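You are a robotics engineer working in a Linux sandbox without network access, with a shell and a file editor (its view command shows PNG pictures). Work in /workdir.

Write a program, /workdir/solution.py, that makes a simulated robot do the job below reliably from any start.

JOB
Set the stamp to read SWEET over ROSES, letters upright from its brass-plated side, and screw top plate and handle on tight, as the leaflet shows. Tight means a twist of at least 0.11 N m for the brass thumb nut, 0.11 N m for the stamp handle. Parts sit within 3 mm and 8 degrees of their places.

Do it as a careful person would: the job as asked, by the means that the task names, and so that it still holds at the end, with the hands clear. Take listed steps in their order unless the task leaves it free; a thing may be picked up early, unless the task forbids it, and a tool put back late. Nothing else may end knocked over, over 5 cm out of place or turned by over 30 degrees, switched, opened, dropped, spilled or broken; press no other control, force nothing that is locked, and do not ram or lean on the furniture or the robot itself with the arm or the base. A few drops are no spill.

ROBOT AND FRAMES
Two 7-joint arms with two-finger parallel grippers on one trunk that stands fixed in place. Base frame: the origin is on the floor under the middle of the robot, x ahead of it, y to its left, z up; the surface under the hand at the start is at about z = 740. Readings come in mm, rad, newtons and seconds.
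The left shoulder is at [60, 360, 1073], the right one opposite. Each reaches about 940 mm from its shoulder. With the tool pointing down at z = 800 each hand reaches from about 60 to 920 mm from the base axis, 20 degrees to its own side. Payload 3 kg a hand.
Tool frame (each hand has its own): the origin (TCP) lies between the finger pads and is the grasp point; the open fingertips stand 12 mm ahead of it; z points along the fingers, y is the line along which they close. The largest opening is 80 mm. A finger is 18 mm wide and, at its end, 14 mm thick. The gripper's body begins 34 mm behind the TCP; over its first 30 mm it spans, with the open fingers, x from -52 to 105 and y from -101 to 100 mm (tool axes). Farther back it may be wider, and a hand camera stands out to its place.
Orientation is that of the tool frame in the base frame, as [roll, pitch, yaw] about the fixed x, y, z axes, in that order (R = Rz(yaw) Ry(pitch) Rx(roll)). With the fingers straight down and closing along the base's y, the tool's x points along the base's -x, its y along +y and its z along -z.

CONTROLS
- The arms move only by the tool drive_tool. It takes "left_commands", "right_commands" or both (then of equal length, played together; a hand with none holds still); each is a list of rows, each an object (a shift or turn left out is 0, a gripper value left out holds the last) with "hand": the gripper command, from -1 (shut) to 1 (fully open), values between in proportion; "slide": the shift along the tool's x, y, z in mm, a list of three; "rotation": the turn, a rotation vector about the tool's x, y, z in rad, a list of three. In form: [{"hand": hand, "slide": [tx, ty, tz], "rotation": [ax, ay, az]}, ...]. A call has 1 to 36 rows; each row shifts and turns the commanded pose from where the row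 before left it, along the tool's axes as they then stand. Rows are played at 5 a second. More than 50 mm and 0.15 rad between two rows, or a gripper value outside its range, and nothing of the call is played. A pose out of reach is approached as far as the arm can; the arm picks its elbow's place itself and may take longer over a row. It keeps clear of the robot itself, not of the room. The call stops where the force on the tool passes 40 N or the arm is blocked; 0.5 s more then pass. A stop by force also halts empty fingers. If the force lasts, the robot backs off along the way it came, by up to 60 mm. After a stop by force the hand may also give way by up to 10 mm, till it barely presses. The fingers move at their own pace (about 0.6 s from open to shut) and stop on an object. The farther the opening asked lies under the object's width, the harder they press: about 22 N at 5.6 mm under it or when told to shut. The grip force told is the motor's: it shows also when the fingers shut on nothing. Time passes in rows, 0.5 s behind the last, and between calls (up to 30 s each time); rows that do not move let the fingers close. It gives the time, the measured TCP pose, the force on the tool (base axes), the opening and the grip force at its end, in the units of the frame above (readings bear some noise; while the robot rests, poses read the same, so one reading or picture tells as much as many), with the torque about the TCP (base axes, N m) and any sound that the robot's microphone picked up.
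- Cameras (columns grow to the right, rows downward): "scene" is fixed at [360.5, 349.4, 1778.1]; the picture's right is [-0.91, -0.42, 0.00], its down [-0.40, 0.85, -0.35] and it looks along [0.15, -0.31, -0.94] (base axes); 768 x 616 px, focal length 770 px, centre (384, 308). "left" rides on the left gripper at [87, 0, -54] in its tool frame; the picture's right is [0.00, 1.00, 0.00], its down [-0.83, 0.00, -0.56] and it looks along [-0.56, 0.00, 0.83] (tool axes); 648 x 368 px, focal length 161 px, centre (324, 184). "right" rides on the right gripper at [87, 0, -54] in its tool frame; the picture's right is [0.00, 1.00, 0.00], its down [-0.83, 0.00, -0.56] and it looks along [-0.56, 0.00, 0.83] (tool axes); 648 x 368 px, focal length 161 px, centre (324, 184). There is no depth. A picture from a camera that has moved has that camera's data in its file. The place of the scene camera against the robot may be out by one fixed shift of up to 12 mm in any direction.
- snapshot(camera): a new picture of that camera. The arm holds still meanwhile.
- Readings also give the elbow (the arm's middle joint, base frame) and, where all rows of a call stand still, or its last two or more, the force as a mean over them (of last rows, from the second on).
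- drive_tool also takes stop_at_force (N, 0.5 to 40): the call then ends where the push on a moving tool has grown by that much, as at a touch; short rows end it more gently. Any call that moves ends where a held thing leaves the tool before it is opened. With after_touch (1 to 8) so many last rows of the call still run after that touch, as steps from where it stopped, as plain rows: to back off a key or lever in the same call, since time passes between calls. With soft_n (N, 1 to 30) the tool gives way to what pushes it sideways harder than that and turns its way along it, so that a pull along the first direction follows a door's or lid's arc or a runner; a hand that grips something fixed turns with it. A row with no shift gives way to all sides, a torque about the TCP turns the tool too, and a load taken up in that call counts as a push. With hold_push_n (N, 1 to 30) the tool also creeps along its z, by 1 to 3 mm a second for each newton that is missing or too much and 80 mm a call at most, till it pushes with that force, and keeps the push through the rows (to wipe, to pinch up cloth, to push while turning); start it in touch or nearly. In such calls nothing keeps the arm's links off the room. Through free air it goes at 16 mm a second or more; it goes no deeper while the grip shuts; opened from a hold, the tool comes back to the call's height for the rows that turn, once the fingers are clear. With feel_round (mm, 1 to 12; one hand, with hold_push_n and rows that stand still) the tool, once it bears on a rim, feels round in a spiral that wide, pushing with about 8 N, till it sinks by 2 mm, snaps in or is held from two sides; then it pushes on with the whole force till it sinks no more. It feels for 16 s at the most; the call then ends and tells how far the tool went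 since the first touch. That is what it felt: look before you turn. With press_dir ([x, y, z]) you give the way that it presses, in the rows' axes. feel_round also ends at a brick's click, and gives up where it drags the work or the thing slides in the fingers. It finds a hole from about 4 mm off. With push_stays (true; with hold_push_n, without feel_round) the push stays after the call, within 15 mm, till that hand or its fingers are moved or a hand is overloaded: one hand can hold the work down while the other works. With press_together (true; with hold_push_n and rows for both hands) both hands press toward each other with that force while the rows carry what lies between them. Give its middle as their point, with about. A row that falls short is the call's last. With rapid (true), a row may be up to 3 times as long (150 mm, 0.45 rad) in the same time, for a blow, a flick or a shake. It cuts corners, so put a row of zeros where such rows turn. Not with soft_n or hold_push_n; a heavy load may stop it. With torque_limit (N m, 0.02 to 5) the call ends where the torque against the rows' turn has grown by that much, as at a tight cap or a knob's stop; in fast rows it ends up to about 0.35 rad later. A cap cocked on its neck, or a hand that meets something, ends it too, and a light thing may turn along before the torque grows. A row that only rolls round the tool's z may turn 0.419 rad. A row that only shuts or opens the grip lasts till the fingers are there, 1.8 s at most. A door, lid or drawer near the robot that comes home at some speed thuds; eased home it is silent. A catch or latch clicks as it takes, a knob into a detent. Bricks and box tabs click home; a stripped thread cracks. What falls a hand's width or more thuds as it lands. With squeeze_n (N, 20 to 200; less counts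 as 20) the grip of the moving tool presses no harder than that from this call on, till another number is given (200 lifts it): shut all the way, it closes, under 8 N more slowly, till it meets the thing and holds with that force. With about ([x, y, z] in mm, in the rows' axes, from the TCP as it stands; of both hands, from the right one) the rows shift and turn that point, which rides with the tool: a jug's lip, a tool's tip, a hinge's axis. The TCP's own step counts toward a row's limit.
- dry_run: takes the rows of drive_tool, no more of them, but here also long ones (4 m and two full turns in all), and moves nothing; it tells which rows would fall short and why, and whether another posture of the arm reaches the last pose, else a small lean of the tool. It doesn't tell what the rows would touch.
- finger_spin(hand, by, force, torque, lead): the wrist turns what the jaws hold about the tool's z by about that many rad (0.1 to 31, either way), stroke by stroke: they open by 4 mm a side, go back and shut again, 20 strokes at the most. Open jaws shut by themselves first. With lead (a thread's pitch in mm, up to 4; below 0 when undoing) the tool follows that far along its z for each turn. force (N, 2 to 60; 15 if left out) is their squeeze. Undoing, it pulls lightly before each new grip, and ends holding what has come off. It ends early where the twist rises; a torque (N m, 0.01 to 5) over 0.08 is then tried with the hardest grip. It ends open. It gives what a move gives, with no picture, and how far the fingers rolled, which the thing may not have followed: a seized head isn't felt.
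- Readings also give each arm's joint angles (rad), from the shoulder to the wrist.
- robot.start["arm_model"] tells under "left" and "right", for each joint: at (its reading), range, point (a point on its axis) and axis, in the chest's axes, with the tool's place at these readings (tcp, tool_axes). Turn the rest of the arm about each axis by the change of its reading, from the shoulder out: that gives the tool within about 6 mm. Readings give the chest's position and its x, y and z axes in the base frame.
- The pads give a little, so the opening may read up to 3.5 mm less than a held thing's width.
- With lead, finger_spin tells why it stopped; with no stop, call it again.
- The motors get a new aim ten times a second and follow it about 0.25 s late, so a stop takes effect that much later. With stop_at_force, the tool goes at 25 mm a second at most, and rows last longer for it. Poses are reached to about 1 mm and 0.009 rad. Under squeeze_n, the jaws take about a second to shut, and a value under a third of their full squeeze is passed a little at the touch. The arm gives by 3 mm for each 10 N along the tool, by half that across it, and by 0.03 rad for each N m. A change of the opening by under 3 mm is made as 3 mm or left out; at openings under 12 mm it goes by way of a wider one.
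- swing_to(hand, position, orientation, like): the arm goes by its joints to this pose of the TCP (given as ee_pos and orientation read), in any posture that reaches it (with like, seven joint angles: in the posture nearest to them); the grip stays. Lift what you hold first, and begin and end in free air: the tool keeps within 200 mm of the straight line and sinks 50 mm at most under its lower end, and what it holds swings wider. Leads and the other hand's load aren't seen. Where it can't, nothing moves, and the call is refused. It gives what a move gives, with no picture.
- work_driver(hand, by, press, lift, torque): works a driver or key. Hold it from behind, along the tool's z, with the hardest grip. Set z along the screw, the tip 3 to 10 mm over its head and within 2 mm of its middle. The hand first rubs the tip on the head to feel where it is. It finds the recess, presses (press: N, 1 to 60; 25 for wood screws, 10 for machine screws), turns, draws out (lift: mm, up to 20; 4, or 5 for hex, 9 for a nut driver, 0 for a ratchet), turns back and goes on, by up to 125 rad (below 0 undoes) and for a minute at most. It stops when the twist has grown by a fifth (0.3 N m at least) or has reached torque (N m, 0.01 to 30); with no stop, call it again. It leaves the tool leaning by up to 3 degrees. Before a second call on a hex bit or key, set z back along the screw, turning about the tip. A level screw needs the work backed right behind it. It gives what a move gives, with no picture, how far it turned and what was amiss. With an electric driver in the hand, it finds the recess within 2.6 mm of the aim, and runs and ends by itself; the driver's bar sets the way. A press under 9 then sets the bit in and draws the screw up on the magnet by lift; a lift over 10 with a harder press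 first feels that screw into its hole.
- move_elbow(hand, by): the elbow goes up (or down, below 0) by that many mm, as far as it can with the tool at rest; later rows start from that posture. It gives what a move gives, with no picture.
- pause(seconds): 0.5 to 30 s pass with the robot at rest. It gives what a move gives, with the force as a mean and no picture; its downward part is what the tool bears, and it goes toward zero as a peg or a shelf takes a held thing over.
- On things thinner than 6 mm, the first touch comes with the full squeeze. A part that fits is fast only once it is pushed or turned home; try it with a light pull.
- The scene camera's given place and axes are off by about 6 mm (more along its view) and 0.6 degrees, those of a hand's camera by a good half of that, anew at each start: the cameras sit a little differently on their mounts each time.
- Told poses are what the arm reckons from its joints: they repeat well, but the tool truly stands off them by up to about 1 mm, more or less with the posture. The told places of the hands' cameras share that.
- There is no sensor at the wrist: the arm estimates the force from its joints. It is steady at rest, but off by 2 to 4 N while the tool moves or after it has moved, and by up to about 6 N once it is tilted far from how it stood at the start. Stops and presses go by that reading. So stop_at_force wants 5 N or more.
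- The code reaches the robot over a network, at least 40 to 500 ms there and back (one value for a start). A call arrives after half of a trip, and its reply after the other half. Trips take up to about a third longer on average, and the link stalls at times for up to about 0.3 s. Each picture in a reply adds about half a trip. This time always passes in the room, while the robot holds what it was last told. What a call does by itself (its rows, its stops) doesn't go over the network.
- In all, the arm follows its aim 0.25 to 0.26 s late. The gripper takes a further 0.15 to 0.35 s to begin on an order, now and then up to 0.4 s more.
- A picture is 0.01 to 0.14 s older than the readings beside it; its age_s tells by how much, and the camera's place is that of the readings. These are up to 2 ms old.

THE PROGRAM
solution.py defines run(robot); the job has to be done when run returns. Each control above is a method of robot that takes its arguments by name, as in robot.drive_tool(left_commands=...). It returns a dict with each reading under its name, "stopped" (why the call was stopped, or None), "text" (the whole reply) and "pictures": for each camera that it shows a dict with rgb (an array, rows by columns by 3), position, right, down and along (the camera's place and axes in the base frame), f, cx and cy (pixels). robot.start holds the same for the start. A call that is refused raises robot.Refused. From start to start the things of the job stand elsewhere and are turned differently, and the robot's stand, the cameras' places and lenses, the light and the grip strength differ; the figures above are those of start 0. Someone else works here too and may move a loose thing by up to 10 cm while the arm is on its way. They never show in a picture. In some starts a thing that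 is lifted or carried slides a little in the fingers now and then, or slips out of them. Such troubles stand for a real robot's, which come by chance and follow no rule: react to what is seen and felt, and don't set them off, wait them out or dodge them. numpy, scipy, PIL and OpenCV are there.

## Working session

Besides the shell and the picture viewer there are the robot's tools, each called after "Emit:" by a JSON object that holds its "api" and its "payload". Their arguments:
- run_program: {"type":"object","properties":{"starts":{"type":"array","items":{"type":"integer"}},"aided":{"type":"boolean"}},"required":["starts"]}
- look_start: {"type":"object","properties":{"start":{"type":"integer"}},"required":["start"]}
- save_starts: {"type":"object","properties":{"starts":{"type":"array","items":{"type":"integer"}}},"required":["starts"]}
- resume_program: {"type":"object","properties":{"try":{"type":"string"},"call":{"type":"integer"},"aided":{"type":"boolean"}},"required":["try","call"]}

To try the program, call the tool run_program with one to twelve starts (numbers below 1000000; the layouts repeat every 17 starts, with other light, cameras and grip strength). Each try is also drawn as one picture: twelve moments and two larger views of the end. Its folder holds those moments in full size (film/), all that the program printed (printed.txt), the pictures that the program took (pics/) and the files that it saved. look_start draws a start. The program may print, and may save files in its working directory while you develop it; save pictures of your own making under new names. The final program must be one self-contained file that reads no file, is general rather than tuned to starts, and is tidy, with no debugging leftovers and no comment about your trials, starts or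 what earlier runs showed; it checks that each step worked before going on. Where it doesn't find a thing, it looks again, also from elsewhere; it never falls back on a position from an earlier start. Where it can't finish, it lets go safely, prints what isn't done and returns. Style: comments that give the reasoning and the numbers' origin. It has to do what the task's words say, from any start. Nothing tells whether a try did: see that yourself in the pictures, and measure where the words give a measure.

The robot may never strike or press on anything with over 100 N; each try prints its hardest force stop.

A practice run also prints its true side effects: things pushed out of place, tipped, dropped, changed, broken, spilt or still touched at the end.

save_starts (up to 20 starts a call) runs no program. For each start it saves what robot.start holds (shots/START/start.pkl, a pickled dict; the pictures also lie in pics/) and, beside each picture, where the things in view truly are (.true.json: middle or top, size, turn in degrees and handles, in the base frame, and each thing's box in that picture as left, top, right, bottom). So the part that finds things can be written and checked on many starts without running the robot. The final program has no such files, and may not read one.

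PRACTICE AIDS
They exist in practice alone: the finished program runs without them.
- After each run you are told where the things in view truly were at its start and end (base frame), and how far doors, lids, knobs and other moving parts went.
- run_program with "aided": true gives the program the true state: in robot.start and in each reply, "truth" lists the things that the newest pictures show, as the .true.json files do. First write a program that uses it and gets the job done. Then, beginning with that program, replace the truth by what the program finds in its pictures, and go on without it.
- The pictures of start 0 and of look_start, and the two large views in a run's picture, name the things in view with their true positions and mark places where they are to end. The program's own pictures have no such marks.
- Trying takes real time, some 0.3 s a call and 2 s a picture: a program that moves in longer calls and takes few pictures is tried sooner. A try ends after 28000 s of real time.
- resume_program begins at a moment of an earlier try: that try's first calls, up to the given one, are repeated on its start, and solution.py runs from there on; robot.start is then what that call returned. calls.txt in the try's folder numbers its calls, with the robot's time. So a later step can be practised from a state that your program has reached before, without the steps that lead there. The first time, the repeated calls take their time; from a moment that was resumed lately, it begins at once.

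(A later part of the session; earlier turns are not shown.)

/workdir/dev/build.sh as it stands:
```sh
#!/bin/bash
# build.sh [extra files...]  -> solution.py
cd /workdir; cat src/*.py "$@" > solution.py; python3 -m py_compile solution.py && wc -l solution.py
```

```bash
cd /workdir; sed -n '/==  the handle/,$p' runs/032_start1007/trace.txt | cut -c1-260 | head -70
```

```text
[588 1406.8] ==  the handle 
[588 1406.8]   plan SHIFT None [ 735. -338.  763.] tilt 1.6 right cost 2.9 [ 0.2  -0.62] > [0.52 0.95] [ 410. -274.] 28.0 46.0
[592 1419.9]   recog #101 (None, np.float64(0.89), array([-2.19, -0.38,  0.  ]), np.float64(1.6), -166) 1 dz -0.19 
[596 1427.9] !!! MISHAP in pick the grip on the handle failed
[663 1527.0]      * swing_to right None [] [394.2, -295.7, 930.3] 79.5 [-0.415, -0.476, 0.7]
[674 1541.2] survey [670.98 -60.39 740.  ] ['handl~1.6[ 734 -338]'] [array([ 1.65, -2.49, -4.85]), array([-0.91, -1.96,  0.02])]
[674 1541.2] ==  the handle 
[674 1541.2]   plan SHIFT None [ 734. -338.  763.] tilt 1.6 right cost 4.0 [ 0.2  -0.24] > [0.52 1.19] [ 388. -116.] 28.0 46.0
[676 1574.6]   recog #136 (None, np.float64(0.89), array([-0.81,  0.62,  0.  ]), np.float64(1.6), -169) 1 dz -0.07 
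[679 1582.1]   picked w 25.8 miss [ 0.35  0.23 -0.15]
[683 1591.9]     touch in put_down [-0.1  -0.24  8.94] [-0.7, 1.2, 4.5]
[685 1594.8]   plan seat None [ 380. -120.  761.] tilt 0.0 left cost 1.1 [-1.57  0.  ] > [-1.58  0.  ] [671. -60.] 28.0 46.0
[690 1605.4]   recog #137 (None, np.float64(0.88), array([1.38, 0.62, 0.  ]), np.float64(0.0), 0) 1 dz -0.10 
[693 1611.8]   picked w 26.1 miss [-0.62 -0.26  0.22]
[696 1616.6]   holder #138 [671.05 -61.28] -2.9 [0.24 0.46] -4.4 dz 0.32
[701 1624.3]     peck [0. 0.] -> [-0.6   0.61  3.29] True [0.9, -0.8, 0.0]
[702 1653.7]      * finger_spin left None ['fingers rolled: 6.283', 'strokes: 4', 'ELBOW [331.9, 228.0, 1195.9]'] [670.5, -60.1, 825.2] 41.7 
[707 1663.3]     gap left 1.8
[710 1738.1]      * finger_spin left the twist at the wrist rose to the torque asked for ['fingers rolled: 12.531', 'strokes: 8', 'ELBOW [314.9, 200.9, 1200.0]'] [670.2, -60.5, 822.8] 41.4 
[715 1748.2]     gap left 0.2
[718 1766.1]      * finger_spin left the twist at the wrist rose to the torque asked for ['fingers rolled: 0.035', 'strokes: 2', 'ELBOW [327.0, 221.0, 1198.9]'] [670.5, -61.6, 825.3] 41.7 
[723 1775.5]     gap left 0.2
```

```bash
cd /workdir; dev/build.sh; python3 dev/lint.py | grep -v "unused local\|undefined"; cp solution.py dev/solution_v30.py; rm -rf dev/src_v30; cp -r src dev/src_v30; grep -n "open(\|pickle\|truth\|import " solution.py; awk 'length > 100' solution.py | wc -l; diff dev/solution_v29.py solution.py
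```

```text
2244 solution.py
dups []
unused ['run']
long [] trail []
15:from dataclasses import dataclass
16:from functools import lru_cache
17:from itertools import chain, islice, product
18:from operator import itemgetter
20:import cv2
21:import numpy as np
22:from scipy import ndimage
23:from scipy.spatial import ConvexHull, QhullError
24:from scipy.spatial.transform import Rotation
0
772c772,773
< LEGIBLE = 0.68          # a real face correlates by 0.7 or more, anything else by 0.65 at most
---
> LEGIBLE = 0.68          # a letter correlates by 0.7 or more, anything else by 0.65 at most
> SURELY_TOP = 0.82       # the letter on a lying block's side stays under this
924c925,927
<             blocks.append(block)
---
>             outline = identify(views, shelves, spot) if block.score < SURELY_TOP else None
>             if not (outline and outline.kind is LETTER and outline.lying):
>                 blocks.append(block)
1135c1138
<         if block.score > (LEGIBLE if upright else 0.82):    # a lying block shows its letter too
---
>         if block.score > (LEGIBLE if upright else SURELY_TOP):
```

Emit:
{"api": "run_program", "payload": {"starts": [2010,2011,2012,2013,2014,2015,2016,2017,2018,2019,2020,2021], "aided": false}}

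```text
start 2010: the program ran to its end; ended at 1322 s after 591 calls; force stops 0; side effects: none; picture: runs/033_start2010/film.png
truly, at the start (base frame, mm): letter block middle [516.0, -241.0, 765.0], turned 89.0 degrees; letter block middle [834.0, 207.0, 756.0], turned -112.0 degrees; letter block middle [684.0, -346.0, 765.0], turned 79.0 degrees; letter block middle [577.0, 149.0, 765.0], turned -42.0 degrees; letter block middle [538.0, 204.0, 765.0], turned 108.0 degrees; letter block middle [396.0, -240.0, 756.0], turned -62.0 degrees; letter block middle [720.0, -170.0, 765.0], turned -143.0 degrees; letter block middle [494.0, 120.0, 765.0], turned -96.0 degrees; letter block middle [499.0, -169.0, 765.0], turned -77.0 degrees; letter block middle [584.0, 50.0, 765.0], turned 0.0 degrees; clear top plate middle [547.0, -60.0, 764.0], turned -90.0 degrees; brass thumb nut middle [771.0, 295.0, 747.0], turned 13.0 degrees; brass thumb nut middle [734.0, 85.0, 756.0], turned 24.0 degrees; stamp handle middle [736.0, -338.0, 763.0], turned -78.0 degrees; stamp project board middle [617.0, -60.0, 748.0], turned -90.0 degrees; stamp holder middle [672.0, -60.0, 773.0], turned -90.0 degrees
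truly, at the end (base frame, mm): letter block middle [654.0, -105.0, 767.0], turned -90.0 degrees; letter block middle [688.0, -39.0, 767.0], turned -90.0 degrees; letter block middle [654.0, -83.0, 767.0], turned -90.0 degrees; letter block middle [688.0, -61.0, 767.0], turned -90.0 degrees; letter block middle [688.0, -105.0, 767.0], turned -90.0 degrees; letter block middle [653.0, -17.0, 767.0], turned -90.0 degrees; letter block middle [654.0, -38.0, 767.0], turned -90.0 degrees; letter block middle [687.0, -17.0, 767.0], turned -90.0 degrees; letter block middle [688.0, -83.0, 767.0], turned -90.0 degrees; letter block middle [654.0, -61.0, 767.0], turned -90.0 degrees; clear top plate middle [671.0, -60.0, 790.0], turned -90.0 degrees; brass thumb nut middle [671.0, 6.0, 796.0], turned -38.0 degrees; brass thumb nut middle [672.0, -128.0, 796.0], turned -77.0 degrees; stamp handle middle [671.0, -60.0, 810.0], turned 45.0 degrees; floral cloth middle [744.0, -575.0, 766.0], its own corners [[787.0, -620.0, 740.0], [697.0, -714.0, 758.0], [612.0, -495.0, 740.0], [759.0, -393.0, 740.0]], 29% lying open
At the left thumb nut: the thumb nut is not where it was.
The stamp is set and screwed tight.

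start 2011: the program ran to its end; ended at 1585 s after 731 calls; force stops 0; side effects: none; picture: runs/033_start2011/film.png
truly, at the start (base frame, mm): letter block middle [418.0, -122.0, 756.0], turned -66.0 degrees; letter block middle [623.0, 94.0, 765.0], turned 129.0 degrees; letter block middle [469.0, -246.0, 749.0], turned 30.0 degrees; letter block middle [579.0, 202.0, 765.0], turned -144.0 degrees; letter block middle [877.0, 241.0, 756.0], turned 53.0 degrees; letter block middle [730.0, 137.0, 765.0], turned -137.0 degrees; letter block middle [845.0, -283.0, 756.0], turned 148.0 degrees; letter block middle [711.0, 334.0, 756.0], turned 22.0 degrees; letter block middle [540.0, -276.0, 765.0], turned -53.0 degrees; letter block middle [721.0, -165.0, 765.0], turned 84.0 degrees; clear top plate middle [547.0, -10.0, 764.0], turned -90.0 degrees; brass thumb nut middle [780.0, 236.0, 747.0], turned -31.0 degrees; brass thumb nut middle [518.0, 164.0, 756.0], turned -22.0 degrees; stamp handle middle [541.0, -227.0, 763.0], turned 14.0 degrees; floral cloth middle [744.0, -525.0, 766.0], its own corners [[787.0, -570.0, 740.0], [697.0, -664.0, 758.0], [612.0, -445.0, 740.0], [759.0, -343.0, 740.0]], 29% lying open; stamp project board middle [617.0, -10.0, 748.0], turned -90.0 degrees
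truly, at the end (base frame, mm): letter block middle [689.0, 33.0, 767.0], turned -90.0 degrees; letter block middle [689.0, 11.0, 767.0], turned -91.0 degrees; letter block middle [654.0, -33.0, 767.0], turned -91.0 degrees; letter block middle [689.0, -11.0, 767.0], turned -91.0 degrees; letter block middle [688.0, -55.0, 767.0], turned -90.0 degrees; letter block middle [655.0, 33.0, 767.0], turned -90.0 degrees; letter block middle [655.0, 11.0, 767.0], turned -91.0 degrees; letter block middle [654.0, -11.0, 767.0], turned -91.0 degrees; letter block middle [688.0, -33.0, 767.0], turned -90.0 degrees; letter block middle [654.0, -55.0, 767.0], turned -91.0 degrees; clear top plate middle [672.0, -10.0, 790.0], turned -90.0 degrees; brass thumb nut middle [673.0, 56.0, 796.0], turned -101.0 degrees; brass thumb nut middle [671.0, -78.0, 796.0], turned -61.0 degrees; stamp handle middle [672.0, -10.0, 810.0], turned 15.0 degrees; floral cloth middle [744.0, -525.0, 766.0], its own corners [[787.0, -570.0, 740.0], [697.0, -664.0, 759.0], [612.0, -445.0, 740.0], [759.0, -343.0, 740.0]], 29% lying open
At letter 5 of SWEET: the block is not where it was.
At letter 2 of ROSES: the block slipped out of the fingers.
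The stamp is set and screwed tight.

start 2012: the program ran to its end; ended at 1628 s after 731 calls; force stops 0; side effects: none; picture: runs/033_start2012/film.png
truly, at the start (base frame, mm): letter block middle [591.0, -89.0, 765.0], turned 97.0 degrees; letter block middle [682.0, 375.0, 765.0], turned -45.0 degrees; letter block middle [839.0, 56.0, 765.0], turned 4.0 degrees; letter block middle [723.0, 411.0, 765.0], turned -119.0 degrees; letter block middle [730.0, 503.0, 756.0], turned -87.0 degrees; letter block middle [836.0, -11.0, 765.0], turned 4.0 degrees; letter block middle [544.0, 38.0, 756.0], turned -28.0 degrees; letter block middle [662.0, 243.0, 765.0], turned 63.0 degrees; letter block middle [840.0, -130.0, 765.0], turned -151.0 degrees; letter block middle [546.0, 301.0, 749.0], turned -170.0 degrees; clear top plate middle [647.0, 140.0, 764.0], turned -90.0 degrees; brass thumb nut middle [621.0, 421.0, 756.0], turned 126.0 degrees; brass thumb nut middle [684.0, 316.0, 756.0], turned 149.0 degrees; stamp handle middle [665.0, 24.0, 763.0], turned 93.0 degrees; stamp project board middle [717.0, 140.0, 748.0], turned -90.0 degrees; stamp holder middle [772.0, 140.0, 773.0], turned -90.0 degrees
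truly, at the end (base frame, mm): letter block middle [789.0, 185.0, 767.0], turned -89.0 degrees; letter block middle [790.0, 163.0, 767.0], turned -89.0 degrees; letter block middle [790.0, 119.0, 767.0], turned -89.0 degrees; letter block middle [790.0, 141.0, 767.0], turned -90.0 degrees; letter block middle [790.0, 97.0, 767.0], turned -89.0 degrees; letter block middle [755.0, 185.0, 767.0], turned -89.0 degrees; letter block middle [756.0, 163.0, 767.0], turned -89.0 degrees; letter block middle [756.0, 141.0, 767.0], turned -89.0 degrees; letter block middle [756.0, 119.0, 767.0], turned -89.0 degrees; letter block middle [756.0, 96.0, 767.0], turned -89.0 degrees; clear top plate middle [773.0, 140.0, 790.0], turned -90.0 degrees; brass thumb nut middle [773.0, 74.0, 796.0], turned 85.0 degrees; brass thumb nut middle [772.0, 208.0, 796.0], turned 84.0 degrees; stamp handle middle [773.0, 140.0, 810.0], turned -93.0 degrees; blue t-shirt middle [588.0, -819.0, 742.0], its own corners (two of the hem, then the upper outer ends) [[333.0, -691.0, 742.0], [385.0, -1020.0, 742.0], [741.0, -1050.0, 743.0], [662.0, -552.0, 743.0]], the middle of its top edge [788.0, -787.0, 742.0], 100% lying open; floral cloth middle [844.0, -375.0, 766.0], its own corners [[887.0, -420.0, 740.0], [797.0, -514.0, 758.0], [712.0, -295.0, 740.0], [859.0, -193.0, 740.0]], 29% lying open
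At letter 5 of ROSES: the block slipped out of the fingers.
At the handle: the handle slipped out of the fingers.
The stamp is set and screwed tight.

start 2013: the program ran to its end; ended at 1201 s after 497 calls; force stops 0; side effects: none; picture: runs/033_start2013/film.png
truly, at the start (base frame, mm): letter block middle [785.0, -294.0, 765.0], turned 148.0 degrees; letter block middle [790.0, 283.0, 765.0], turned -169.0 degrees; letter block middle [562.0, -148.0, 765.0], turned 131.0 degrees; letter block middle [544.0, 49.0, 765.0], turned -173.0 degrees; letter block middle [598.0, 272.0, 765.0], turned 81.0 degrees; letter block middle [778.0, -208.0, 765.0], turned -115.0 degrees; letter block middle [486.0, -125.0, 756.0], turned -26.0 degrees; letter block middle [789.0, -106.0, 765.0], turned -31.0 degrees; letter block middle [707.0, -305.0, 765.0], turned -17.0 degrees; letter block middle [640.0, 225.0, 765.0], turned 68.0 degrees; clear top plate middle [597.0, -10.0, 764.0], turned -90.0 degrees; brass thumb nut middle [579.0, 214.0, 756.0], turned -122.0 degrees; brass thumb nut middle [687.0, 318.0, 747.0], turned 84.0 degrees; stamp handle middle [504.0, -231.0, 753.0], turned -125.0 degrees; stamp project board middle [667.0, -10.0, 748.0], turned -90.0 degrees; stamp holder middle [722.0, -10.0, 773.0], turned -90.0 degrees
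truly, at the end (base frame, mm): letter block middle [706.0, -11.0, 767.0], turned -89.0 degrees; letter block middle [739.0, 12.0, 767.0], turned -89.0 degrees; letter block middle [706.0, -32.0, 767.0], turned -90.0 degrees; letter block middle [740.0, -10.0, 767.0], turned -89.0 degrees; letter block middle [740.0, -54.0, 767.0], turned -89.0 degrees; letter block middle [705.0, 33.0, 767.0], turned -89.0 degrees; letter block middle [705.0, 11.0, 767.0], turned -89.0 degrees; letter block middle [706.0, -55.0, 767.0], turned -90.0 degrees; letter block middle [740.0, -32.0, 767.0], turned -89.0 degrees; letter block middle [739.0, 34.0, 767.0], turned -89.0 degrees; clear top plate middle [722.0, -9.0, 790.0], turned -90.0 degrees; brass thumb nut middle [723.0, -77.0, 796.0], turned -161.0 degrees; brass thumb nut middle [722.0, 57.0, 796.0], turned 103.0 degrees; stamp handle middle [722.0, -9.0, 810.0], turned -105.0 degrees; floral cloth middle [794.0, -525.0, 766.0], its own corners [[837.0, -570.0, 740.0], [747.0, -664.0, 758.0], [662.0, -445.0, 740.0], [809.0, -343.0, 740.0]], 29% lying open
The stamp is set and screwed tight.

start 2014: the program ran to its end; ended at 1281 s after 493 calls; force stops 0; side effects: none; picture: runs/033_start2014/film.png
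truly, at the start (base frame, mm): letter block middle [548.0, -262.0, 765.0], turned -40.0 degrees; letter block middle [585.0, 107.0, 765.0], turned 149.0 degrees; letter block middle [783.0, -300.0, 765.0], turned 150.0 degrees; letter block middle [647.0, 353.0, 756.0], turned -162.0 degrees; letter block middle [556.0, 258.0, 765.0], turned -168.0 degrees; letter block middle [817.0, -198.0, 756.0], turned 28.0 degrees; letter block middle [779.0, -125.0, 765.0], turned -108.0 degrees; letter block middle [602.0, 204.0, 765.0], turned 171.0 degrees; letter block middle [698.0, -296.0, 765.0], turned 107.0 degrees; letter block middle [593.0, 241.0, 765.0], turned 124.0 degrees; clear top plate middle [597.0, -10.0, 764.0], turned -90.0 degrees; brass thumb nut middle [787.0, 165.0, 756.0], turned 114.0 degrees; brass thumb nut middle [539.0, -128.0, 756.0], turned 57.0 degrees; stamp handle middle [496.0, 117.0, 753.0], turned -171.0 degrees; stamp project board middle [667.0, -10.0, 748.0], turned -90.0 degrees; stamp holder middle [722.0, -10.0, 773.0], turned -90.0 degrees
truly, at the end (base frame, mm): letter block middle [705.0, -11.0, 767.0], turned -90.0 degrees; letter block middle [739.0, 11.0, 767.0], turned -91.0 degrees; letter block middle [738.0, -11.0, 767.0], turned -91.0 degrees; letter block middle [705.0, -33.0, 767.0], turned -90.0 degrees; letter block middle [738.0, -55.0, 767.0], turned -90.0 degrees; letter block middle [705.0, 33.0, 767.0], turned -90.0 degrees; letter block middle [705.0, 11.0, 767.0], turned -91.0 degrees; letter block middle [739.0, 33.0, 767.0], turned -91.0 degrees; letter block middle [738.0, -33.0, 767.0], turned -90.0 degrees; letter block middle [704.0, -55.0, 767.0], turned -91.0 degrees; clear top plate middle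 [722.0, -11.0, 790.0], turned -91.0 degrees; brass thumb nut middle [721.0, -78.0, 796.0], turned 15.0 degrees; brass thumb nut middle [722.0, 56.0, 796.0], turned 75.0 degrees; stamp handle middle [722.0, -11.0, 810.0], turned -166.0 degrees; floral cloth middle [794.0, -525.0, 766.0], its own corners [[837.0, -570.0, 740.0], [747.0, -664.0, 758.0], [662.0, -445.0, 740.0], [809.0, -343.0, 740.0]], 29% lying open
The stamp is set and screwed tight.

start 2015: the program ran to its end; ended at 1392 s after 530 calls; force stops 0; side effects: none; picture: runs/033_start2015/film.png
truly, at the start (base frame, mm): letter block middle [908.0, -245.0, 756.0], turned 20.0 degrees; letter block middle [609.0, 335.0, 749.0], turned 150.0 degrees; letter block middle [776.0, -301.0, 765.0], turned -32.0 degrees; letter block middle [632.0, 187.0, 765.0], turned 75.0 degrees; letter block middle [778.0, 264.0, 765.0], turned -24.0 degrees; letter block middle [502.0, -230.0, 756.0], turned 25.0 degrees; letter block middle [640.0, -128.0, 765.0], turned -116.0 degrees; letter block middle [744.0, -116.0, 765.0], turned 0.0 degrees; letter block middle [783.0, -86.0, 765.0], turned 99.0 degrees; letter block middle [694.0, 259.0, 765.0], turned -172.0 degrees; clear top plate middle [622.0, 20.0, 762.0], turned 89.0 degrees; brass thumb nut middle [635.0, 270.0, 756.0], turned -174.0 degrees; brass thumb nut middle [787.0, 102.0, 756.0], turned 47.0 degrees; stamp handle middle [579.0, -239.0, 763.0], turned -159.0 degrees; floral cloth middle [794.0, -525.0, 766.0], its own corners [[838.0, -569.0, 740.0], [747.0, -663.0, 758.0], [662.0, -445.0, 740.0], [809.0, -343.0, 740.0]], 29% lying open; stamp project board middle [667.0, -10.0, 748.0], turned -90.0 degrees
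truly, at the end (base frame, mm): letter block middle [705.0, -53.0, 767.0], turned -89.0 degrees; letter block middle [738.0, 13.0, 767.0], turned -89.0 degrees; letter block middle [738.0, -9.0, 767.0], turned -89.0 degrees; letter block middle [704.0, -31.0, 767.0], turned -89.0 degrees; letter block middle [739.0, -53.0, 767.0], turned -89.0 degrees; letter block middle [704.0, 34.0, 767.0], turned -89.0 degrees; letter block middle [704.0, 13.0, 767.0], turned -90.0 degrees; letter block middle [704.0, -9.0, 767.0], turned -89.0 degrees; letter block middle [739.0, -31.0, 767.0], turned -90.0 degrees; letter block middle [738.0, 35.0, 767.0], turned -89.0 degrees; clear top plate middle [722.0, -9.0, 790.0], turned 91.0 degrees; brass thumb nut middle [721.0, 58.0, 796.0], turned 173.0 degrees; brass thumb nut middle [722.0, -76.0, 796.0], turned -53.0 degrees; stamp handle middle [722.0, -9.0, 810.0], turned -75.0 degrees; floral cloth middle [794.0, -525.0, 766.0], its own corners [[838.0, -569.0, 740.0], [747.0, -664.0, 758.0], [662.0, -445.0, 740.0], [809.0, -343.0, 740.0]], 29% lying open
The stamp is set and screwed tight.

start 2016: the program ran to its end; ended at 1773 s after 825 calls; force stops 1, the hardest at 40 N; side effects: none; picture: runs/033_start2016/film.png
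truly, at the start (base frame, mm): letter block middle [741.0, -239.0, 765.0], turned 40.0 degrees; letter block middle [653.0, 209.0, 765.0], turned -13.0 degrees; letter block middle [467.0, -203.0, 749.0], turned 34.0 degrees; letter block middle [555.0, 202.0, 765.0], turned -68.0 degrees; letter block middle [709.0, 301.0, 756.0], turned 174.0 degrees; letter block middle [459.0, -296.0, 749.0], turned 157.0 degrees; letter block middle [599.0, -151.0, 765.0], turned -1.0 degrees; letter block middle [506.0, 109.0, 765.0], turned 166.0 degrees; letter block middle [597.0, -196.0, 765.0], turned 54.0 degrees; letter block middle [619.0, 44.0, 765.0], turned -107.0 degrees; clear top plate middle [547.0, -60.0, 764.0], turned -90.0 degrees; brass thumb nut middle [609.0, 225.0, 756.0], turned -107.0 degrees; brass thumb nut middle [450.0, -135.0, 747.0], turned 99.0 degrees; stamp handle middle [408.0, 71.0, 753.0], turned -7.0 degrees; stamp holder middle [672.0, -60.0, 773.0], turned -90.0 degrees; stamp project board middle [617.0, -60.0, 748.0], turned -90.0 degrees
truly, at the end (base frame, mm): letter block middle [590.0, 239.0, 767.0], turned -85.0 degrees; letter block middle [618.0, 308.0, 767.0], turned -85.0 degrees; letter block middle [588.0, 261.0, 767.0], turned -85.0 degrees; letter block middle [620.0, 286.0, 767.0], turned -85.0 degrees; letter block middle [624.0, 242.0, 767.0], turned -85.0 degrees; letter block middle [582.0, 326.0, 767.0], turned -85.0 degrees; letter block middle [584.0, 305.0, 767.0], turned -85.0 degrees; letter block middle [616.0, 330.0, 767.0], turned -85.0 degrees; letter block middle [622.0, 264.0, 767.0], turned -85.0 degrees; letter block middle [586.0, 283.0, 767.0], turned -84.0 degrees; clear top plate middle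 [604.0, 285.0, 790.0], turned -84.0 degrees; brass thumb nut middle [610.0, 218.0, 796.0], turned -114.0 degrees; brass thumb nut middle [597.0, 351.0, 796.0], turned -176.0 degrees; stamp handle middle [604.0, 285.0, 810.0], turned 140.0 degrees; floral cloth middle [744.0, -575.0, 766.0], its own corners [[787.0, -620.0, 740.0], [697.0, -714.0, 758.0], [612.0, -495.0, 740.0], [759.0, -393.0, 740.0]], 29% lying open; stamp holder middle [603.0, 284.0, 773.0], turned -85.0 degrees
At the right thumb nut: the thumb nut did not enter.
Putting the part back: the left arm was stopped: stopped in row 3 (left hand): the force on the tool passed its limit at 40 N (the readings are from after the stop); the commanded pose is now the measured one.
At the right thumb nut: the board is not where it was.
The stamp is set and screwed tight.

start 2017: the program ran to its end; ended at 1199 s after 487 calls; force stops 0; side effects: none; picture: runs/033_start2017/film.png
truly, at the start (base frame, mm): letter block middle [662.0, -292.0, 765.0], turned -82.0 degrees; letter block middle [619.0, 241.0, 765.0], turned 159.0 degrees; letter block middle [564.0, -272.0, 765.0], turned -170.0 degrees; letter block middle [658.0, -90.0, 765.0], turned 62.0 degrees; letter block middle [597.0, 179.0, 765.0], turned 108.0 degrees; letter block middle [733.0, -307.0, 765.0], turned -173.0 degrees; letter block middle [774.0, 123.0, 765.0], turned -55.0 degrees; letter block middle [595.0, 99.0, 765.0], turned -74.0 degrees; letter block middle [576.0, -128.0, 765.0], turned -75.0 degrees; letter block middle [540.0, 117.0, 765.0], turned -120.0 degrees; clear top plate middle [597.0, -10.0, 764.0], turned -90.0 degrees; brass thumb nut middle [647.0, 281.0, 756.0], turned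 112.0 degrees; brass thumb nut middle [583.0, 248.0, 756.0], turned 97.0 degrees; stamp handle middle [622.0, -219.0, 763.0], turned 4.0 degrees; stamp holder middle [722.0, -10.0, 773.0], turned -90.0 degrees; stamp project board middle [667.0, -10.0, 748.0], turned -90.0 degrees
truly, at the end (base frame, mm): letter block middle [704.0, -54.0, 767.0], turned -90.0 degrees; letter block middle [739.0, 12.0, 767.0], turned -92.0 degrees; letter block middle [704.0, -32.0, 767.0], turned -91.0 degrees; letter block middle [738.0, -33.0, 767.0], turned -90.0 degrees; letter block middle [738.0, -54.0, 767.0], turned -90.0 degrees; letter block middle [705.0, 34.0, 767.0], turned -91.0 degrees; letter block middle [705.0, 12.0, 767.0], turned -91.0 degrees; letter block middle [738.0, 34.0, 767.0], turned -89.0 degrees; letter block middle [738.0, -10.0, 767.0], turned -90.0 degrees; letter block middle [704.0, -10.0, 767.0], turned -91.0 degrees; clear top plate middle [721.0, -10.0, 790.0], turned -90.0 degrees; brass thumb nut middle [722.0, 57.0, 796.0], turned 97.0 degrees; brass thumb nut middle [721.0, -77.0, 796.0], turned 58.0 degrees; stamp handle middle [721.0, -10.0, 810.0], turned 44.0 degrees; floral cloth middle [794.0, -525.0, 766.0], its own corners [[838.0, -569.0, 740.0], [747.0, -663.0, 758.0], [662.0, -445.0, 740.0], [809.0, -343.0, 740.0]], 29% lying open
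The stamp is set and screwed tight.

start 2018: the program ran to its end; ended at 1323 s after 521 calls; force stops 0; side effects: none; picture: runs/033_start2018/film.png
truly, at the start (base frame, mm): letter block middle [575.0, -190.0, 765.0], turned -66.0 degrees; letter block middle [740.0, 295.0, 765.0], turned -114.0 degrees; letter block middle [607.0, -17.0, 765.0], turned 10.0 degrees; letter block middle [561.0, 279.0, 765.0], turned -153.0 degrees; letter block middle [515.0, 384.0, 765.0], turned 105.0 degrees; letter block middle [585.0, -120.0, 765.0], turned -35.0 degrees; letter block middle [453.0, 13.0, 749.0], turned -101.0 degrees; letter block middle [643.0, 360.0, 765.0], turned -54.0 degrees; letter block middle [540.0, -29.0, 765.0], turned -89.0 degrees; letter block middle [698.0, 382.0, 765.0], turned -167.0 degrees; clear top plate middle [547.0, 90.0, 764.0], turned -90.0 degrees; brass thumb nut middle [465.0, 189.0, 747.0], turned -98.0 degrees; brass thumb nut middle [604.0, 421.0, 747.0], turned -76.0 degrees; stamp handle middle [535.0, -89.0, 763.0], turned 104.0 degrees; stamp project board middle [617.0, 90.0, 748.0], turned -90.0 degrees; stamp holder middle [672.0, 90.0, 773.0], turned -90.0 degrees
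truly, at the end (base frame, mm): letter block middle [655.0, 45.0, 767.0], turned -91.0 degrees; letter block middle [689.0, 111.0, 767.0], turned -91.0 degrees; letter block middle [689.0, 67.0, 767.0], turned -91.0 degrees; letter block middle [655.0, 67.0, 767.0], turned -91.0 degrees; letter block middle [689.0, 45.0, 767.0], turned -90.0 degrees; letter block middle [656.0, 134.0, 767.0], turned -91.0 degrees; letter block middle [655.0, 112.0, 767.0], turned -91.0 degrees; letter block middle [689.0, 133.0, 767.0], turned -91.0 degrees; letter block middle [689.0, 89.0, 767.0], turned -91.0 degrees; letter block middle [655.0, 90.0, 767.0], turned -91.0 degrees; clear top plate middle [672.0, 88.0, 790.0], turned -90.0 degrees; brass thumb nut middle [672.0, 22.0, 796.0], turned 154.0 degrees; brass thumb nut middle [673.0, 156.0, 796.0], turned -56.0 degrees; stamp handle middle [672.0, 88.0, 810.0], turned -136.0 degrees; floral cloth middle [744.0, -425.0, 766.0], its own corners [[787.0, -470.0, 740.0], [697.0, -564.0, 758.0], [612.0, -345.0, 740.0], [759.0, -243.0, 740.0]], 29% lying open; blue t-shirt middle [488.0, -869.0, 742.0], its own corners (two of the hem, then the upper outer ends) [[233.0, -741.0, 742.0], [285.0, -1070.0, 742.0], [641.0, -1100.0, 743.0], [562.0, -602.0, 743.0]], the middle of its top edge [688.0, -837.0, 742.0], 100% lying open
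The stamp is set and screwed tight.

start 2019: the program ran to its end; ended at 1934 s after 869 calls; force stops 0; side effects: none; picture: runs/033_start2019/film.png
truly, at the start (base frame, mm): letter block middle [736.0, -122.0, 765.0], turned -70.0 degrees; letter block middle [587.0, 331.0, 765.0], turned 142.0 degrees; letter block middle [549.0, -64.0, 765.0], turned -89.0 degrees; letter block middle [598.0, -44.0, 765.0], turned -163.0 degrees; letter block middle [475.0, 212.0, 756.0], turned -55.0 degrees; letter block middle [514.0, -91.0, 765.0], turned -11.0 degrees; letter block middle [811.0, -158.0, 756.0], turned 33.0 degrees; letter block middle [564.0, 383.0, 765.0], turned 162.0 degrees; letter block middle [493.0, -129.0, 765.0], turned 130.0 degrees; letter block middle [687.0, 460.0, 756.0], turned -136.0 degrees; clear top plate middle [547.0, 90.0, 764.0], turned -90.0 degrees; brass thumb nut middle [516.0, 201.0, 756.0], turned 170.0 degrees; brass thumb nut middle [558.0, -30.0, 756.0], turned 165.0 degrees; stamp handle middle [619.0, -195.0, 763.0], turned 15.0 degrees; stamp holder middle [672.0, 90.0, 773.0], turned -90.0 degrees; stamp project board middle [617.0, 90.0, 748.0], turned -90.0 degrees
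truly, at the end (base frame, mm): letter block middle [654.0, 46.0, 767.0], turned -90.0 degrees; letter block middle [688.0, 112.0, 767.0], turned -91.0 degrees; letter block middle [654.0, 67.0, 767.0], turned -90.0 degrees; letter block middle [688.0, 89.0, 767.0], turned -91.0 degrees; letter block middle [687.0, 45.0, 767.0], turned -91.0 degrees; letter block middle [654.0, 134.0, 767.0], turned -91.0 degrees; letter block middle [654.0, 112.0, 767.0], turned -91.0 degrees; letter block middle [654.0, 90.0, 767.0], turned -91.0 degrees; letter block middle [687.0, 67.0, 767.0], turned -91.0 degrees; letter block middle [688.0, 134.0, 767.0], turned -91.0 degrees; clear top plate middle [670.0, 90.0, 790.0], turned -90.0 degrees; brass thumb nut middle [670.0, 23.0, 796.0], turned 159.0 degrees; brass thumb nut middle [672.0, 157.0, 796.0], turned -179.0 degrees; stamp handle middle [670.0, 90.0, 810.0], turned 45.0 degrees; floral cloth middle [744.0, -425.0, 766.0], its own corners [[788.0, -469.0, 740.0], [697.0, -564.0, 759.0], [612.0, -345.0, 740.0], [759.0, -243.0, 740.0]], 29% lying open; blue t-shirt middle [489.0, -869.0, 742.0], its own corners (two of the hem, then the upper outer ends) [[234.0, -741.0, 742.0], [286.0, -1070.0, 742.0], [641.0, -1100.0, 743.0], [562.0, -602.0, 743.0]], the middle of its top edge [689.0, -837.0, 742.0], 100% lying open
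At letter 2 of ROSES: the block slipped out of the fingers.
At letter 2 of ROSES: its part was not found.
At letter 2 of ROSES: its part was not found.
At letter 2 of ROSES: its part was not found.
The stamp is set and screwed tight.

start 2020: the program ran to its end; ended at 1282 s after 501 calls; force stops 0; side effects: none; picture: runs/033_start2020/film.png
truly, at the start (base frame, mm): letter block middle [790.0, -282.0, 756.0], turned 70.0 degrees; letter block middle [508.0, 156.0, 765.0], turned 152.0 degrees; letter block middle [508.0, -154.0, 765.0], turned 176.0 degrees; letter block middle [581.0, 276.0, 765.0], turned 104.0 degrees; letter block middle [491.0, 105.0, 765.0], turned 117.0 degrees; letter block middle [629.0, -306.0, 765.0], turned 122.0 degrees; letter block middle [708.0, -299.0, 765.0], turned -44.0 degrees; letter block middle [634.0, 277.0, 765.0], turned -103.0 degrees; letter block middle [398.0, -102.0, 756.0], turned 150.0 degrees; letter block middle [736.0, 125.0, 765.0], turned -16.0 degrees; clear top plate middle [547.0, -10.0, 764.0], turned -90.0 degrees; brass thumb nut middle [726.0, 219.0, 756.0], turned 64.0 degrees; brass thumb nut middle [749.0, 305.0, 747.0], turned 13.0 degrees; stamp handle middle [455.0, -176.0, 753.0], turned -130.0 degrees; stamp holder middle [672.0, -10.0, 773.0], turned -90.0 degrees; stamp project board middle [617.0, -10.0, 748.0], turned -90.0 degrees
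truly, at the end (base frame, mm): letter block middle [655.0, -54.0, 767.0], turned -90.0 degrees; letter block middle [688.0, 12.0, 767.0], turned -89.0 degrees; letter block middle [688.0, -10.0, 767.0], turned -90.0 degrees; letter block middle [654.0, -32.0, 767.0], turned -90.0 degrees; letter block middle [688.0, -54.0, 767.0], turned -90.0 degrees; letter block middle [654.0, 34.0, 767.0], turned -89.0 degrees; letter block middle [654.0, 12.0, 767.0], turned -89.0 degrees; letter block middle [654.0, -10.0, 767.0], turned -89.0 degrees; letter block middle [688.0, -32.0, 767.0], turned -89.0 degrees; letter block middle [688.0, 34.0, 767.0], turned -89.0 degrees; clear top plate middle [672.0, -11.0, 790.0], turned -90.0 degrees; brass thumb nut middle [672.0, -77.0, 796.0], turned -35.0 degrees; brass thumb nut middle [671.0, 57.0, 796.0], turned 37.0 degrees; stamp handle middle [672.0, -11.0, 810.0], turned -44.0 degrees; floral cloth middle [744.0, -525.0, 766.0], its own corners [[788.0, -569.0, 740.0], [697.0, -663.0, 758.0], [612.0, -445.0, 740.0], [759.0, -343.0, 740.0]], 29% lying open
The stamp is set and screwed tight.

start 2021: the program ran to its end; ended at 1517 s after 693 calls; force stops 0; side effects: none; picture: runs/033_start2021/film.png
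truly, at the start (base frame, mm): letter block middle [686.0, -69.0, 765.0], turned -120.0 degrees; letter block middle [826.0, 274.0, 765.0], turned -90.0 degrees; letter block middle [519.0, -54.0, 756.0], turned 116.0 degrees; letter block middle [569.0, 143.0, 756.0], turned 106.0 degrees; letter block middle [777.0, 317.0, 765.0], turned -35.0 degrees; letter block middle [629.0, -214.0, 765.0], turned -76.0 degrees; letter block middle [696.0, -149.0, 765.0], turned 165.0 degrees; letter block middle [612.0, 293.0, 765.0], turned 101.0 degrees; letter block middle [686.0, -218.0, 765.0], turned 15.0 degrees; letter block middle [649.0, 226.0, 765.0], turned 35.0 degrees; clear top plate middle [647.0, 40.0, 764.0], turned -90.0 degrees; brass thumb nut middle [525.0, -105.0, 747.0], turned -8.0 degrees; brass thumb nut middle [707.0, 372.0, 747.0], turned 15.0 degrees; stamp handle middle [604.0, -143.0, 763.0], turned 135.0 degrees; stamp project board middle [717.0, 40.0, 748.0], turned -90.0 degrees; stamp holder middle [772.0, 40.0, 773.0], turned -90.0 degrees
truly, at the end (base frame, mm): letter block middle [756.0, -4.0, 767.0], turned -90.0 degrees; letter block middle [789.0, 63.0, 767.0], turned -90.0 degrees; letter block middle [789.0, 40.0, 767.0], turned -89.0 degrees; letter block middle [790.0, 19.0, 767.0], turned -90.0 degrees; letter block middle [790.0, -3.0, 767.0], turned -89.0 degrees; letter block middle [754.0, 85.0, 767.0], turned -90.0 degrees; letter block middle [755.0, 63.0, 767.0], turned -91.0 degrees; letter block middle [755.0, 41.0, 767.0], turned -90.0 degrees; letter block middle [755.0, 18.0, 767.0], turned -90.0 degrees; letter block middle [789.0, 84.0, 767.0], turned -89.0 degrees; clear top plate middle [771.0, 41.0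, 790.0], turned -89.0 degrees; brass thumb nut middle [772.0, 108.0, 796.0], turned 11.0 degrees; brass thumb nut middle [773.0, -26.0, 796.0], turned 7.0 degrees; stamp handle middle [771.0, 41.0, 810.0], turned -44.0 degrees; floral cloth middle [844.0, -475.0, 766.0], its own corners [[888.0, -519.0, 740.0], [797.0, -613.0, 758.0], [712.0, -395.0, 740.0], [859.0, -293.0, 740.0]], 29% lying open; blue t-shirt middle [589.0, -919.0, 742.0], its own corners (two of the hem, then the upper outer ends) [[334.0, -791.0, 742.0], [386.0, -1120.0, 742.0], [741.0, -1150.0, 743.0], [662.0, -652.0, 743.0]], the middle of its top edge [789.0, -887.0, 742.0], 100% lying open
At letter 3 of ROSES: the block slipped out of the fingers.
At the top plate: the top plate slipped out of the fingers.
The stamp is set and screwed tight.
```

View /workdir/runs/033_start2016/film.png

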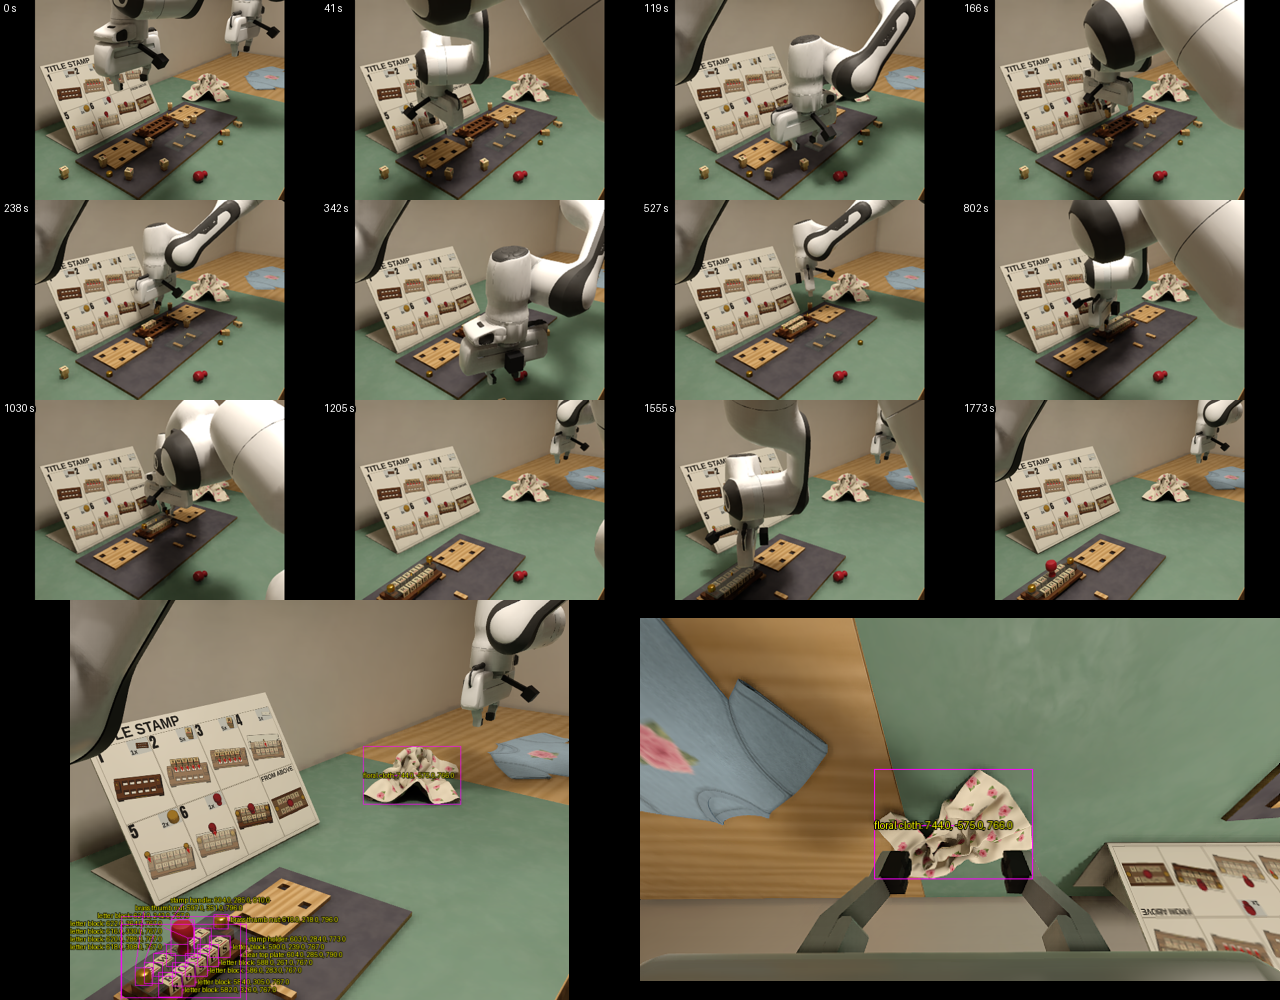

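```bash
cd /workdir; ls runs/033_start2016 runs/033_start2016/film; ls runs/033_start2016/pics | tail -130 | tr '\n' ' '; cat runs/033_start2016/printed.txt; wc -l runs/033_start2016/calls.txt; grep -n "finger_spin" runs/033_start2016/calls.txt | cut -c1-200
```

```text
runs/033_start2016:
calls.txt
film
film.png
pics
printed.txt
solution.py

runs/033_start2016/film:
00_0s.png
01_41s.png
02_119s.png
03_166s.png
04_238s.png
05_342s.png
06_527s.png
07_802s.png
08_1030s.png
09_1205s.png
10_1555s.png
11_1773s.png
638_left.json 638_left.png 640_left.json 640_left.png 642_left.json 642_left.png 644_left.json 644_left.png 646_left.json 646_left.png 648_left.json 648_left.png 651_left.json 651_left.png 653_left.json 653_left.png 655_left.json 655_left.png 658_right.json 658_right.png 660_right.json 660_right.png 662_right.json 662_right.png 664_right.json 664_right.png 666_right.json 666_right.png 668_right.json 668_right.png 670_right.json 670_right.png 672_right.json 672_right.png 674_right.json 674_right.png 676_right.json 676_right.png 679_right.json 679_right.png 681_right.json 681_right.png 683_right.json 683_right.png 685_right.json 685_right.png 688_right.json 688_right.png 690_right.json 690_right.png 692_right.json 692_right.png 697_left.json 697_left.png 698_right.json 698_right.png 701_left.json 701_left.png 703_left.json 703_left.png 705_left.json 705_left.png 707_left.json 707_left.png 709_left.json 709_left.png 711_left.json 711_left.png 713_left.json 713_left.png 715_left.json 715_left.png 717_left.json 717_left.png 719_left.json 719_left.png 721_left.json 721_left.png 723_left.json 723_left.png 725_left.json 725_left.png 727_left.json 727_left.png 731_left.json 731_left.png 733_left.json 733_left.png 735_left.json 735_left.png 738_right.json 738_right.png 740_right.json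 740_right.png 742_right.json 742_right.png 744_right.json 744_right.png 746_right.json 746_right.png 748_right.json 748_right.png 750_right.json 750_right.png 752_right.json 752_right.png 754_right.json 754_right.png 756_right.json 756_right.png 758_right.json 758_right.png 760_right.json 760_right.png 762_right.json 762_right.png 764_right.json 764_right.png 767_right.json 767_right.png 769_right.json 769_right.png 771_right.json 771_right.png 829_right.json 829_right.png 843_left.json 843_left.png 851_left.json 851_left.png At the right thumb nut: the thumb nut did not enter.
Putting the part back: the left arm was stopped: stopped in row 3 (left hand): the force on the tool passed its limit at 40 N (the readings are from after the stop); the commanded pose is now the measured one.
At the right thumb nut: the board is not where it was.
The stamp is set and screwed tight.
825 runs/033_start2016/calls.txt
394:394 652.4 s finger_spin
404:404 727.2 s finger_spin
414:414 802.3 s finger_spin
424:424 878.7 s finger_spin
434:434 928.2 s finger_spin
727:727 1360.0 s finger_spin
738:738 1448.0 s finger_spin
750:750 1496.2 s finger_spin
760:760 1555.0 s finger_spin
800:800 1651.0 s finger_spin
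809:809 1736.2 s finger_spin
817:817 1760.8 s finger_spin
```

```bash
cd /workdir; sed -n '385,640p' runs/033_start2016/calls.txt | awk '{printf "%s:%s:%s  ", $1,$2,substr($4,1,7)} END{print ""}' | fold -w 220; ls runs/033_start2016/pics | grep png | tr '\n' ' ' | cut -c1-3000
```

```text
385:613.7:drive_t  386:615.9:drive_t  387:618.9:drive_t  388:619.0:snapsho  389:620.0:drive_t  390:620.8:drive_t  391:621.6:drive_t  392:622.3:drive_t  393:624.7:drive_t  394:652.4:finger_  395:653.4:drive_t  396:654.4:d
rive_t  397:655.1:drive_t  398:656.4:drive_t  399:657.2:drive_t  400:660.4:drive_t  401:661.4:drive_t  402:662.6:drive_t  403:665.0:drive_t  404:727.2:finger_  405:728.3:drive_t  406:729.3:drive_t  407:730.1:drive_t  408
:734.5:drive_t  409:735.3:drive_t  410:739.0:drive_t  411:739.9:drive_t  412:741.3:drive_t  413:743.5:drive_t  414:802.3:finger_  415:803.3:drive_t  416:804.3:drive_t  417:805.1:drive_t  418:807.6:drive_t  419:808.5:driv
e_t  420:812.1:drive_t  421:813.1:drive_t  422:814.3:drive_t  423:816.5:drive_t  424:878.7:finger_  425:879.9:drive_t  426:880.8:drive_t  427:881.6:drive_t  428:882.6:drive_t  429:883.6:drive_t  430:887.4:drive_t  431:88
8.5:drive_t  432:889.8:drive_t  433:892.0:drive_t  434:928.2:finger_  435:929.8:drive_t  436:930.8:drive_t  437:931.6:drive_t  438:933.1:drive_t  439:933.9:drive_t  440:937.5:drive_t  441:938.5:drive_t  442:939.5:drive_t
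  443:941.2:drive_t  444:942.4:drive_t  445:942.5:snapsho  446:943.9:drive_t  447:946.4:drive_t  448:947.6:drive_t  449:949.0:drive_t  450:952.6:drive_t  451:952.7:snapsho  452:953.7:drive_t  453:954.5:drive_t  454:957.2
:drive_t  455:958.0:drive_t  456:958.8:drive_t  457:959.5:drive_t  458:960.3:drive_t  459:961.1:drive_t  460:962.8:drive_t  461:963.6:drive_t  462:964.4:drive_t  463:965.3:drive_t  464:967.1:drive_t  465:967.9:drive_t  4
66:968.7:drive_t  467:969.4:drive_t  468:970.4:drive_t  469:971.2:drive_t  470:973.1:drive_t  471:974.1:drive_t  472:974.8:drive_t  473:975.6:drive_t  474:976.4:drive_t  475:977.2:drive_t  476:979.1:drive_t  477:979.9:dr
ive_t  478:980.6:drive_t  479:981.4:drive_t  480:982.2:drive_t  481:983.0:drive_t  482:985.2:drive_t  483:986.0:drive_t  484:986.7:drive_t  485:987.5:drive_t  486:988.3:drive_t  487:989.1:drive_t  488:991.2:drive_t  489:
992.0:drive_t  490:992.8:drive_t  491:993.5:drive_t  492:995.2:drive_t  493:996.0:drive_t  494:996.8:drive_t  495:997.5:drive_t  496:998.3:drive_t  497:999.2:drive_t  498:1001.1:drive_t  499:1001.9:drive_t  500:1002.6:dr
ive_t  501:1003.4:drive_t  502:1004.2:drive_t  503:1006.1:drive_t  504:1006.9:drive_t  505:1007.9:drive_t  506:1008.7:drive_t  507:1009.5:drive_t  508:1010.2:drive_t  509:1012.1:drive_t  510:1012.9:drive_t  511:1013.7:dr
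ive_t  512:1014.5:drive_t  513:1015.2:drive_t  514:1016.1:drive_t  515:1018.0:drive_t  516:1018.8:drive_t  517:1019.5:drive_t  518:1020.3:drive_t  519:1021.1:drive_t  520:1021.9:drive_t  521:1024.0:drive_t  522:1024.8:dr
ive_t  523:1025.6:drive_t  524:1026.5:drive_t  525:1027.5:drive_t  526:1028.2:drive_t  527:1030.0:drive_t  528:1030.8:drive_t  529:1032.3:drive_t  530:1033.8:drive_t  531:1034.6:drive_t  532:1035.3:drive_t  533:1037.0:dr
ive_t  534:1037.7:drive_t  535:1038.5:drive_t  536:1039.3:drive_t  537:1040.1:drive_t  538:1040.9:drive_t  539:1042.8:drive_t  540:1043.5:drive_t  541:1044.3:drive_t  542:1045.1:drive_t  543:1045.9:drive_t  544:1046.8:dr
ive_t  545:1048.7:drive_t  546:1049.5:drive_t  547:1050.2:drive_t  548:1051.0:drive_t  549:1051.8:drive_t  550:1053.7:drive_t  551:1054.5:drive_t  552:1055.2:drive_t  553:1056.0:drive_t  554:1056.8:drive_t  555:1057.6:dr
ive_t  556:1059.5:drive_t  557:1060.2:drive_t  558:1061.0:drive_t  559:1061.8:drive_t  560:1062.6:drive_t  561:1063.4:drive_t  562:1065.2:drive_t  563:1066.0:drive_t  564:1067.0:drive_t  565:1070.6:drive_t  566:1071.9:dr
ive_t  567:1073.1:drive_t  568:1074.3:drive_t  569:1075.3:drive_t  570:1078.3:drive_t  571:1078.3:snapsho  572:1080.2:drive_t  573:1080.3:snapsho  574:1081.8:drive_t  575:1081.8:snapsho  576:1083.1:drive_t  577:1083.1:sn
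apsho  578:1085.7:drive_t  579:1085.8:snapsho  580:1087.1:drive_t  581:1087.2:snapsho  582:1090.2:drive_t  583:1090.2:snapsho  584:1092.5:drive_t  585:1092.6:snapsho  586:1094.4:drive_t  587:1094.5:snapsho  588:1097.8:dr
ive_t  589:1097.8:snapsho  590:1101.2:drive_t  591:1101.3:snapsho  592:1103.8:drive_t  593:1103.9:snapsho  594:1105.5:drive_t  595:1105.6:snapsho  596:1107.4:drive_t  597:1107.5:snapsho  598:1109.2:drive_t  599:1110.3:dr
ive_t  600:1110.4:snapsho  601:1112.7:drive_t  602:1112.7:snapsho  603:1114.6:drive_t  604:1114.7:snapsho  605:1118.9:drive_t  606:1120.7:drive_t  607:1120.8:snapsho  608:1122.6:drive_t  609:1122.7:snapsho  610:1124.1:dr
ive_t  611:1124.2:snapsho  612:1125.6:drive_t  613:1125.7:snapsho  614:1127.3:drive_t  615:1127.4:snapsho  616:1129.4:drive_t  617:1129.5:snapsho  618:1132.7:drive_t  619:1132.8:snapsho  620:1135.5:drive_t  621:1135.5:sn
apsho  622:1137.6:drive_t  623:1137.6:snapsho  624:1140.9:drive_t  625:1140.9:snapsho  626:1144.2:drive_t  627:1144.2:snapsho  628:1147.4:drive_t  629:1147.5:snapsho  630:1149.8:drive_t  631:1149.8:snapsho  632:1151.5:dr
ive_t  633:1151.6:snapsho  634:1154.2:drive_t  635:1155.5:drive_t  636:1155.6:snapsho  637:1157.8:drive_t  638:1157.9:snapsho  639:1159.7:drive_t  640:1159.8:snapsho  
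000_left.png 000_right.png 000_scene.png 003_left.png 004_right.png 015_left.png 017_left.png 020_left.png 022_left.png 024_left.png 026_left.png 029_left.png 031_left.png 033_left.png 036_left.png 038_left.png 048_right.png 051_right.png 053_right.png 055_right.png 058_right.png 060_right.png 063_right.png 065_right.png 067_right.png 070_right.png 073_right.png 077_right.png 086_right.png 104_right.png 109_left.png 116_left.png 131_left.png 136_right.png 145_right.png 162_right.png 165_right.png 173_right.png 189_right.png 193_left.png 200_left.png 213_left.png 217_left.png 235_right.png 239_right.png 245_right.png 261_right.png 265_right.png 271_right.png 287_right.png 290_right.png 298_right.png 312_right.png 317_left.png 333_right.png 337_right.png 345_right.png 360_right.png 363_right.png 371_right.png 387_right.png 390_right.png 397_right.png 424_left.png 431_left.png 493_left.png 499_left.png 621_left.png 623_left.png 625_left.png 627_left.png 630_left.png 632_left.png 634_left.png 636_left.png 638_left.png 640_left.png 642_left.png 644_left.png 646_left.png 648_left.png 651_left.png 653_left.png 655_left.png 658_right.png 660_right.png 662_right.png 664_right.png 666_right.png 668_right.png 670_right.png 672_right.png 674_right.png 676_right.png 679_right.png 681_right.png 683_right.png 685_right.png 688_right.png 690_right.png 692_right.png 697_left.png 698_right.png 701_left.png 703_left.png 705_left.png 707_left.png 709_left.png 711_left.png 713_left.png 715_left.png 717_left.png 719_left.png 721_left.png 723_left.png 725_left.png 727_left.png 731_left.png 733_left.png 735_left.png 738_right.png 740_right.png 742_right.png 744_right.png 746_right.png 748_right.png 750_right.png 752_right.png 754_right.png 756_right.png 758_right.png 760_right.png 762_right.png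 764_right.png 767_right.png 769_right.png 771_right.png 829_right.png 843_left.png 851_left.png 
```

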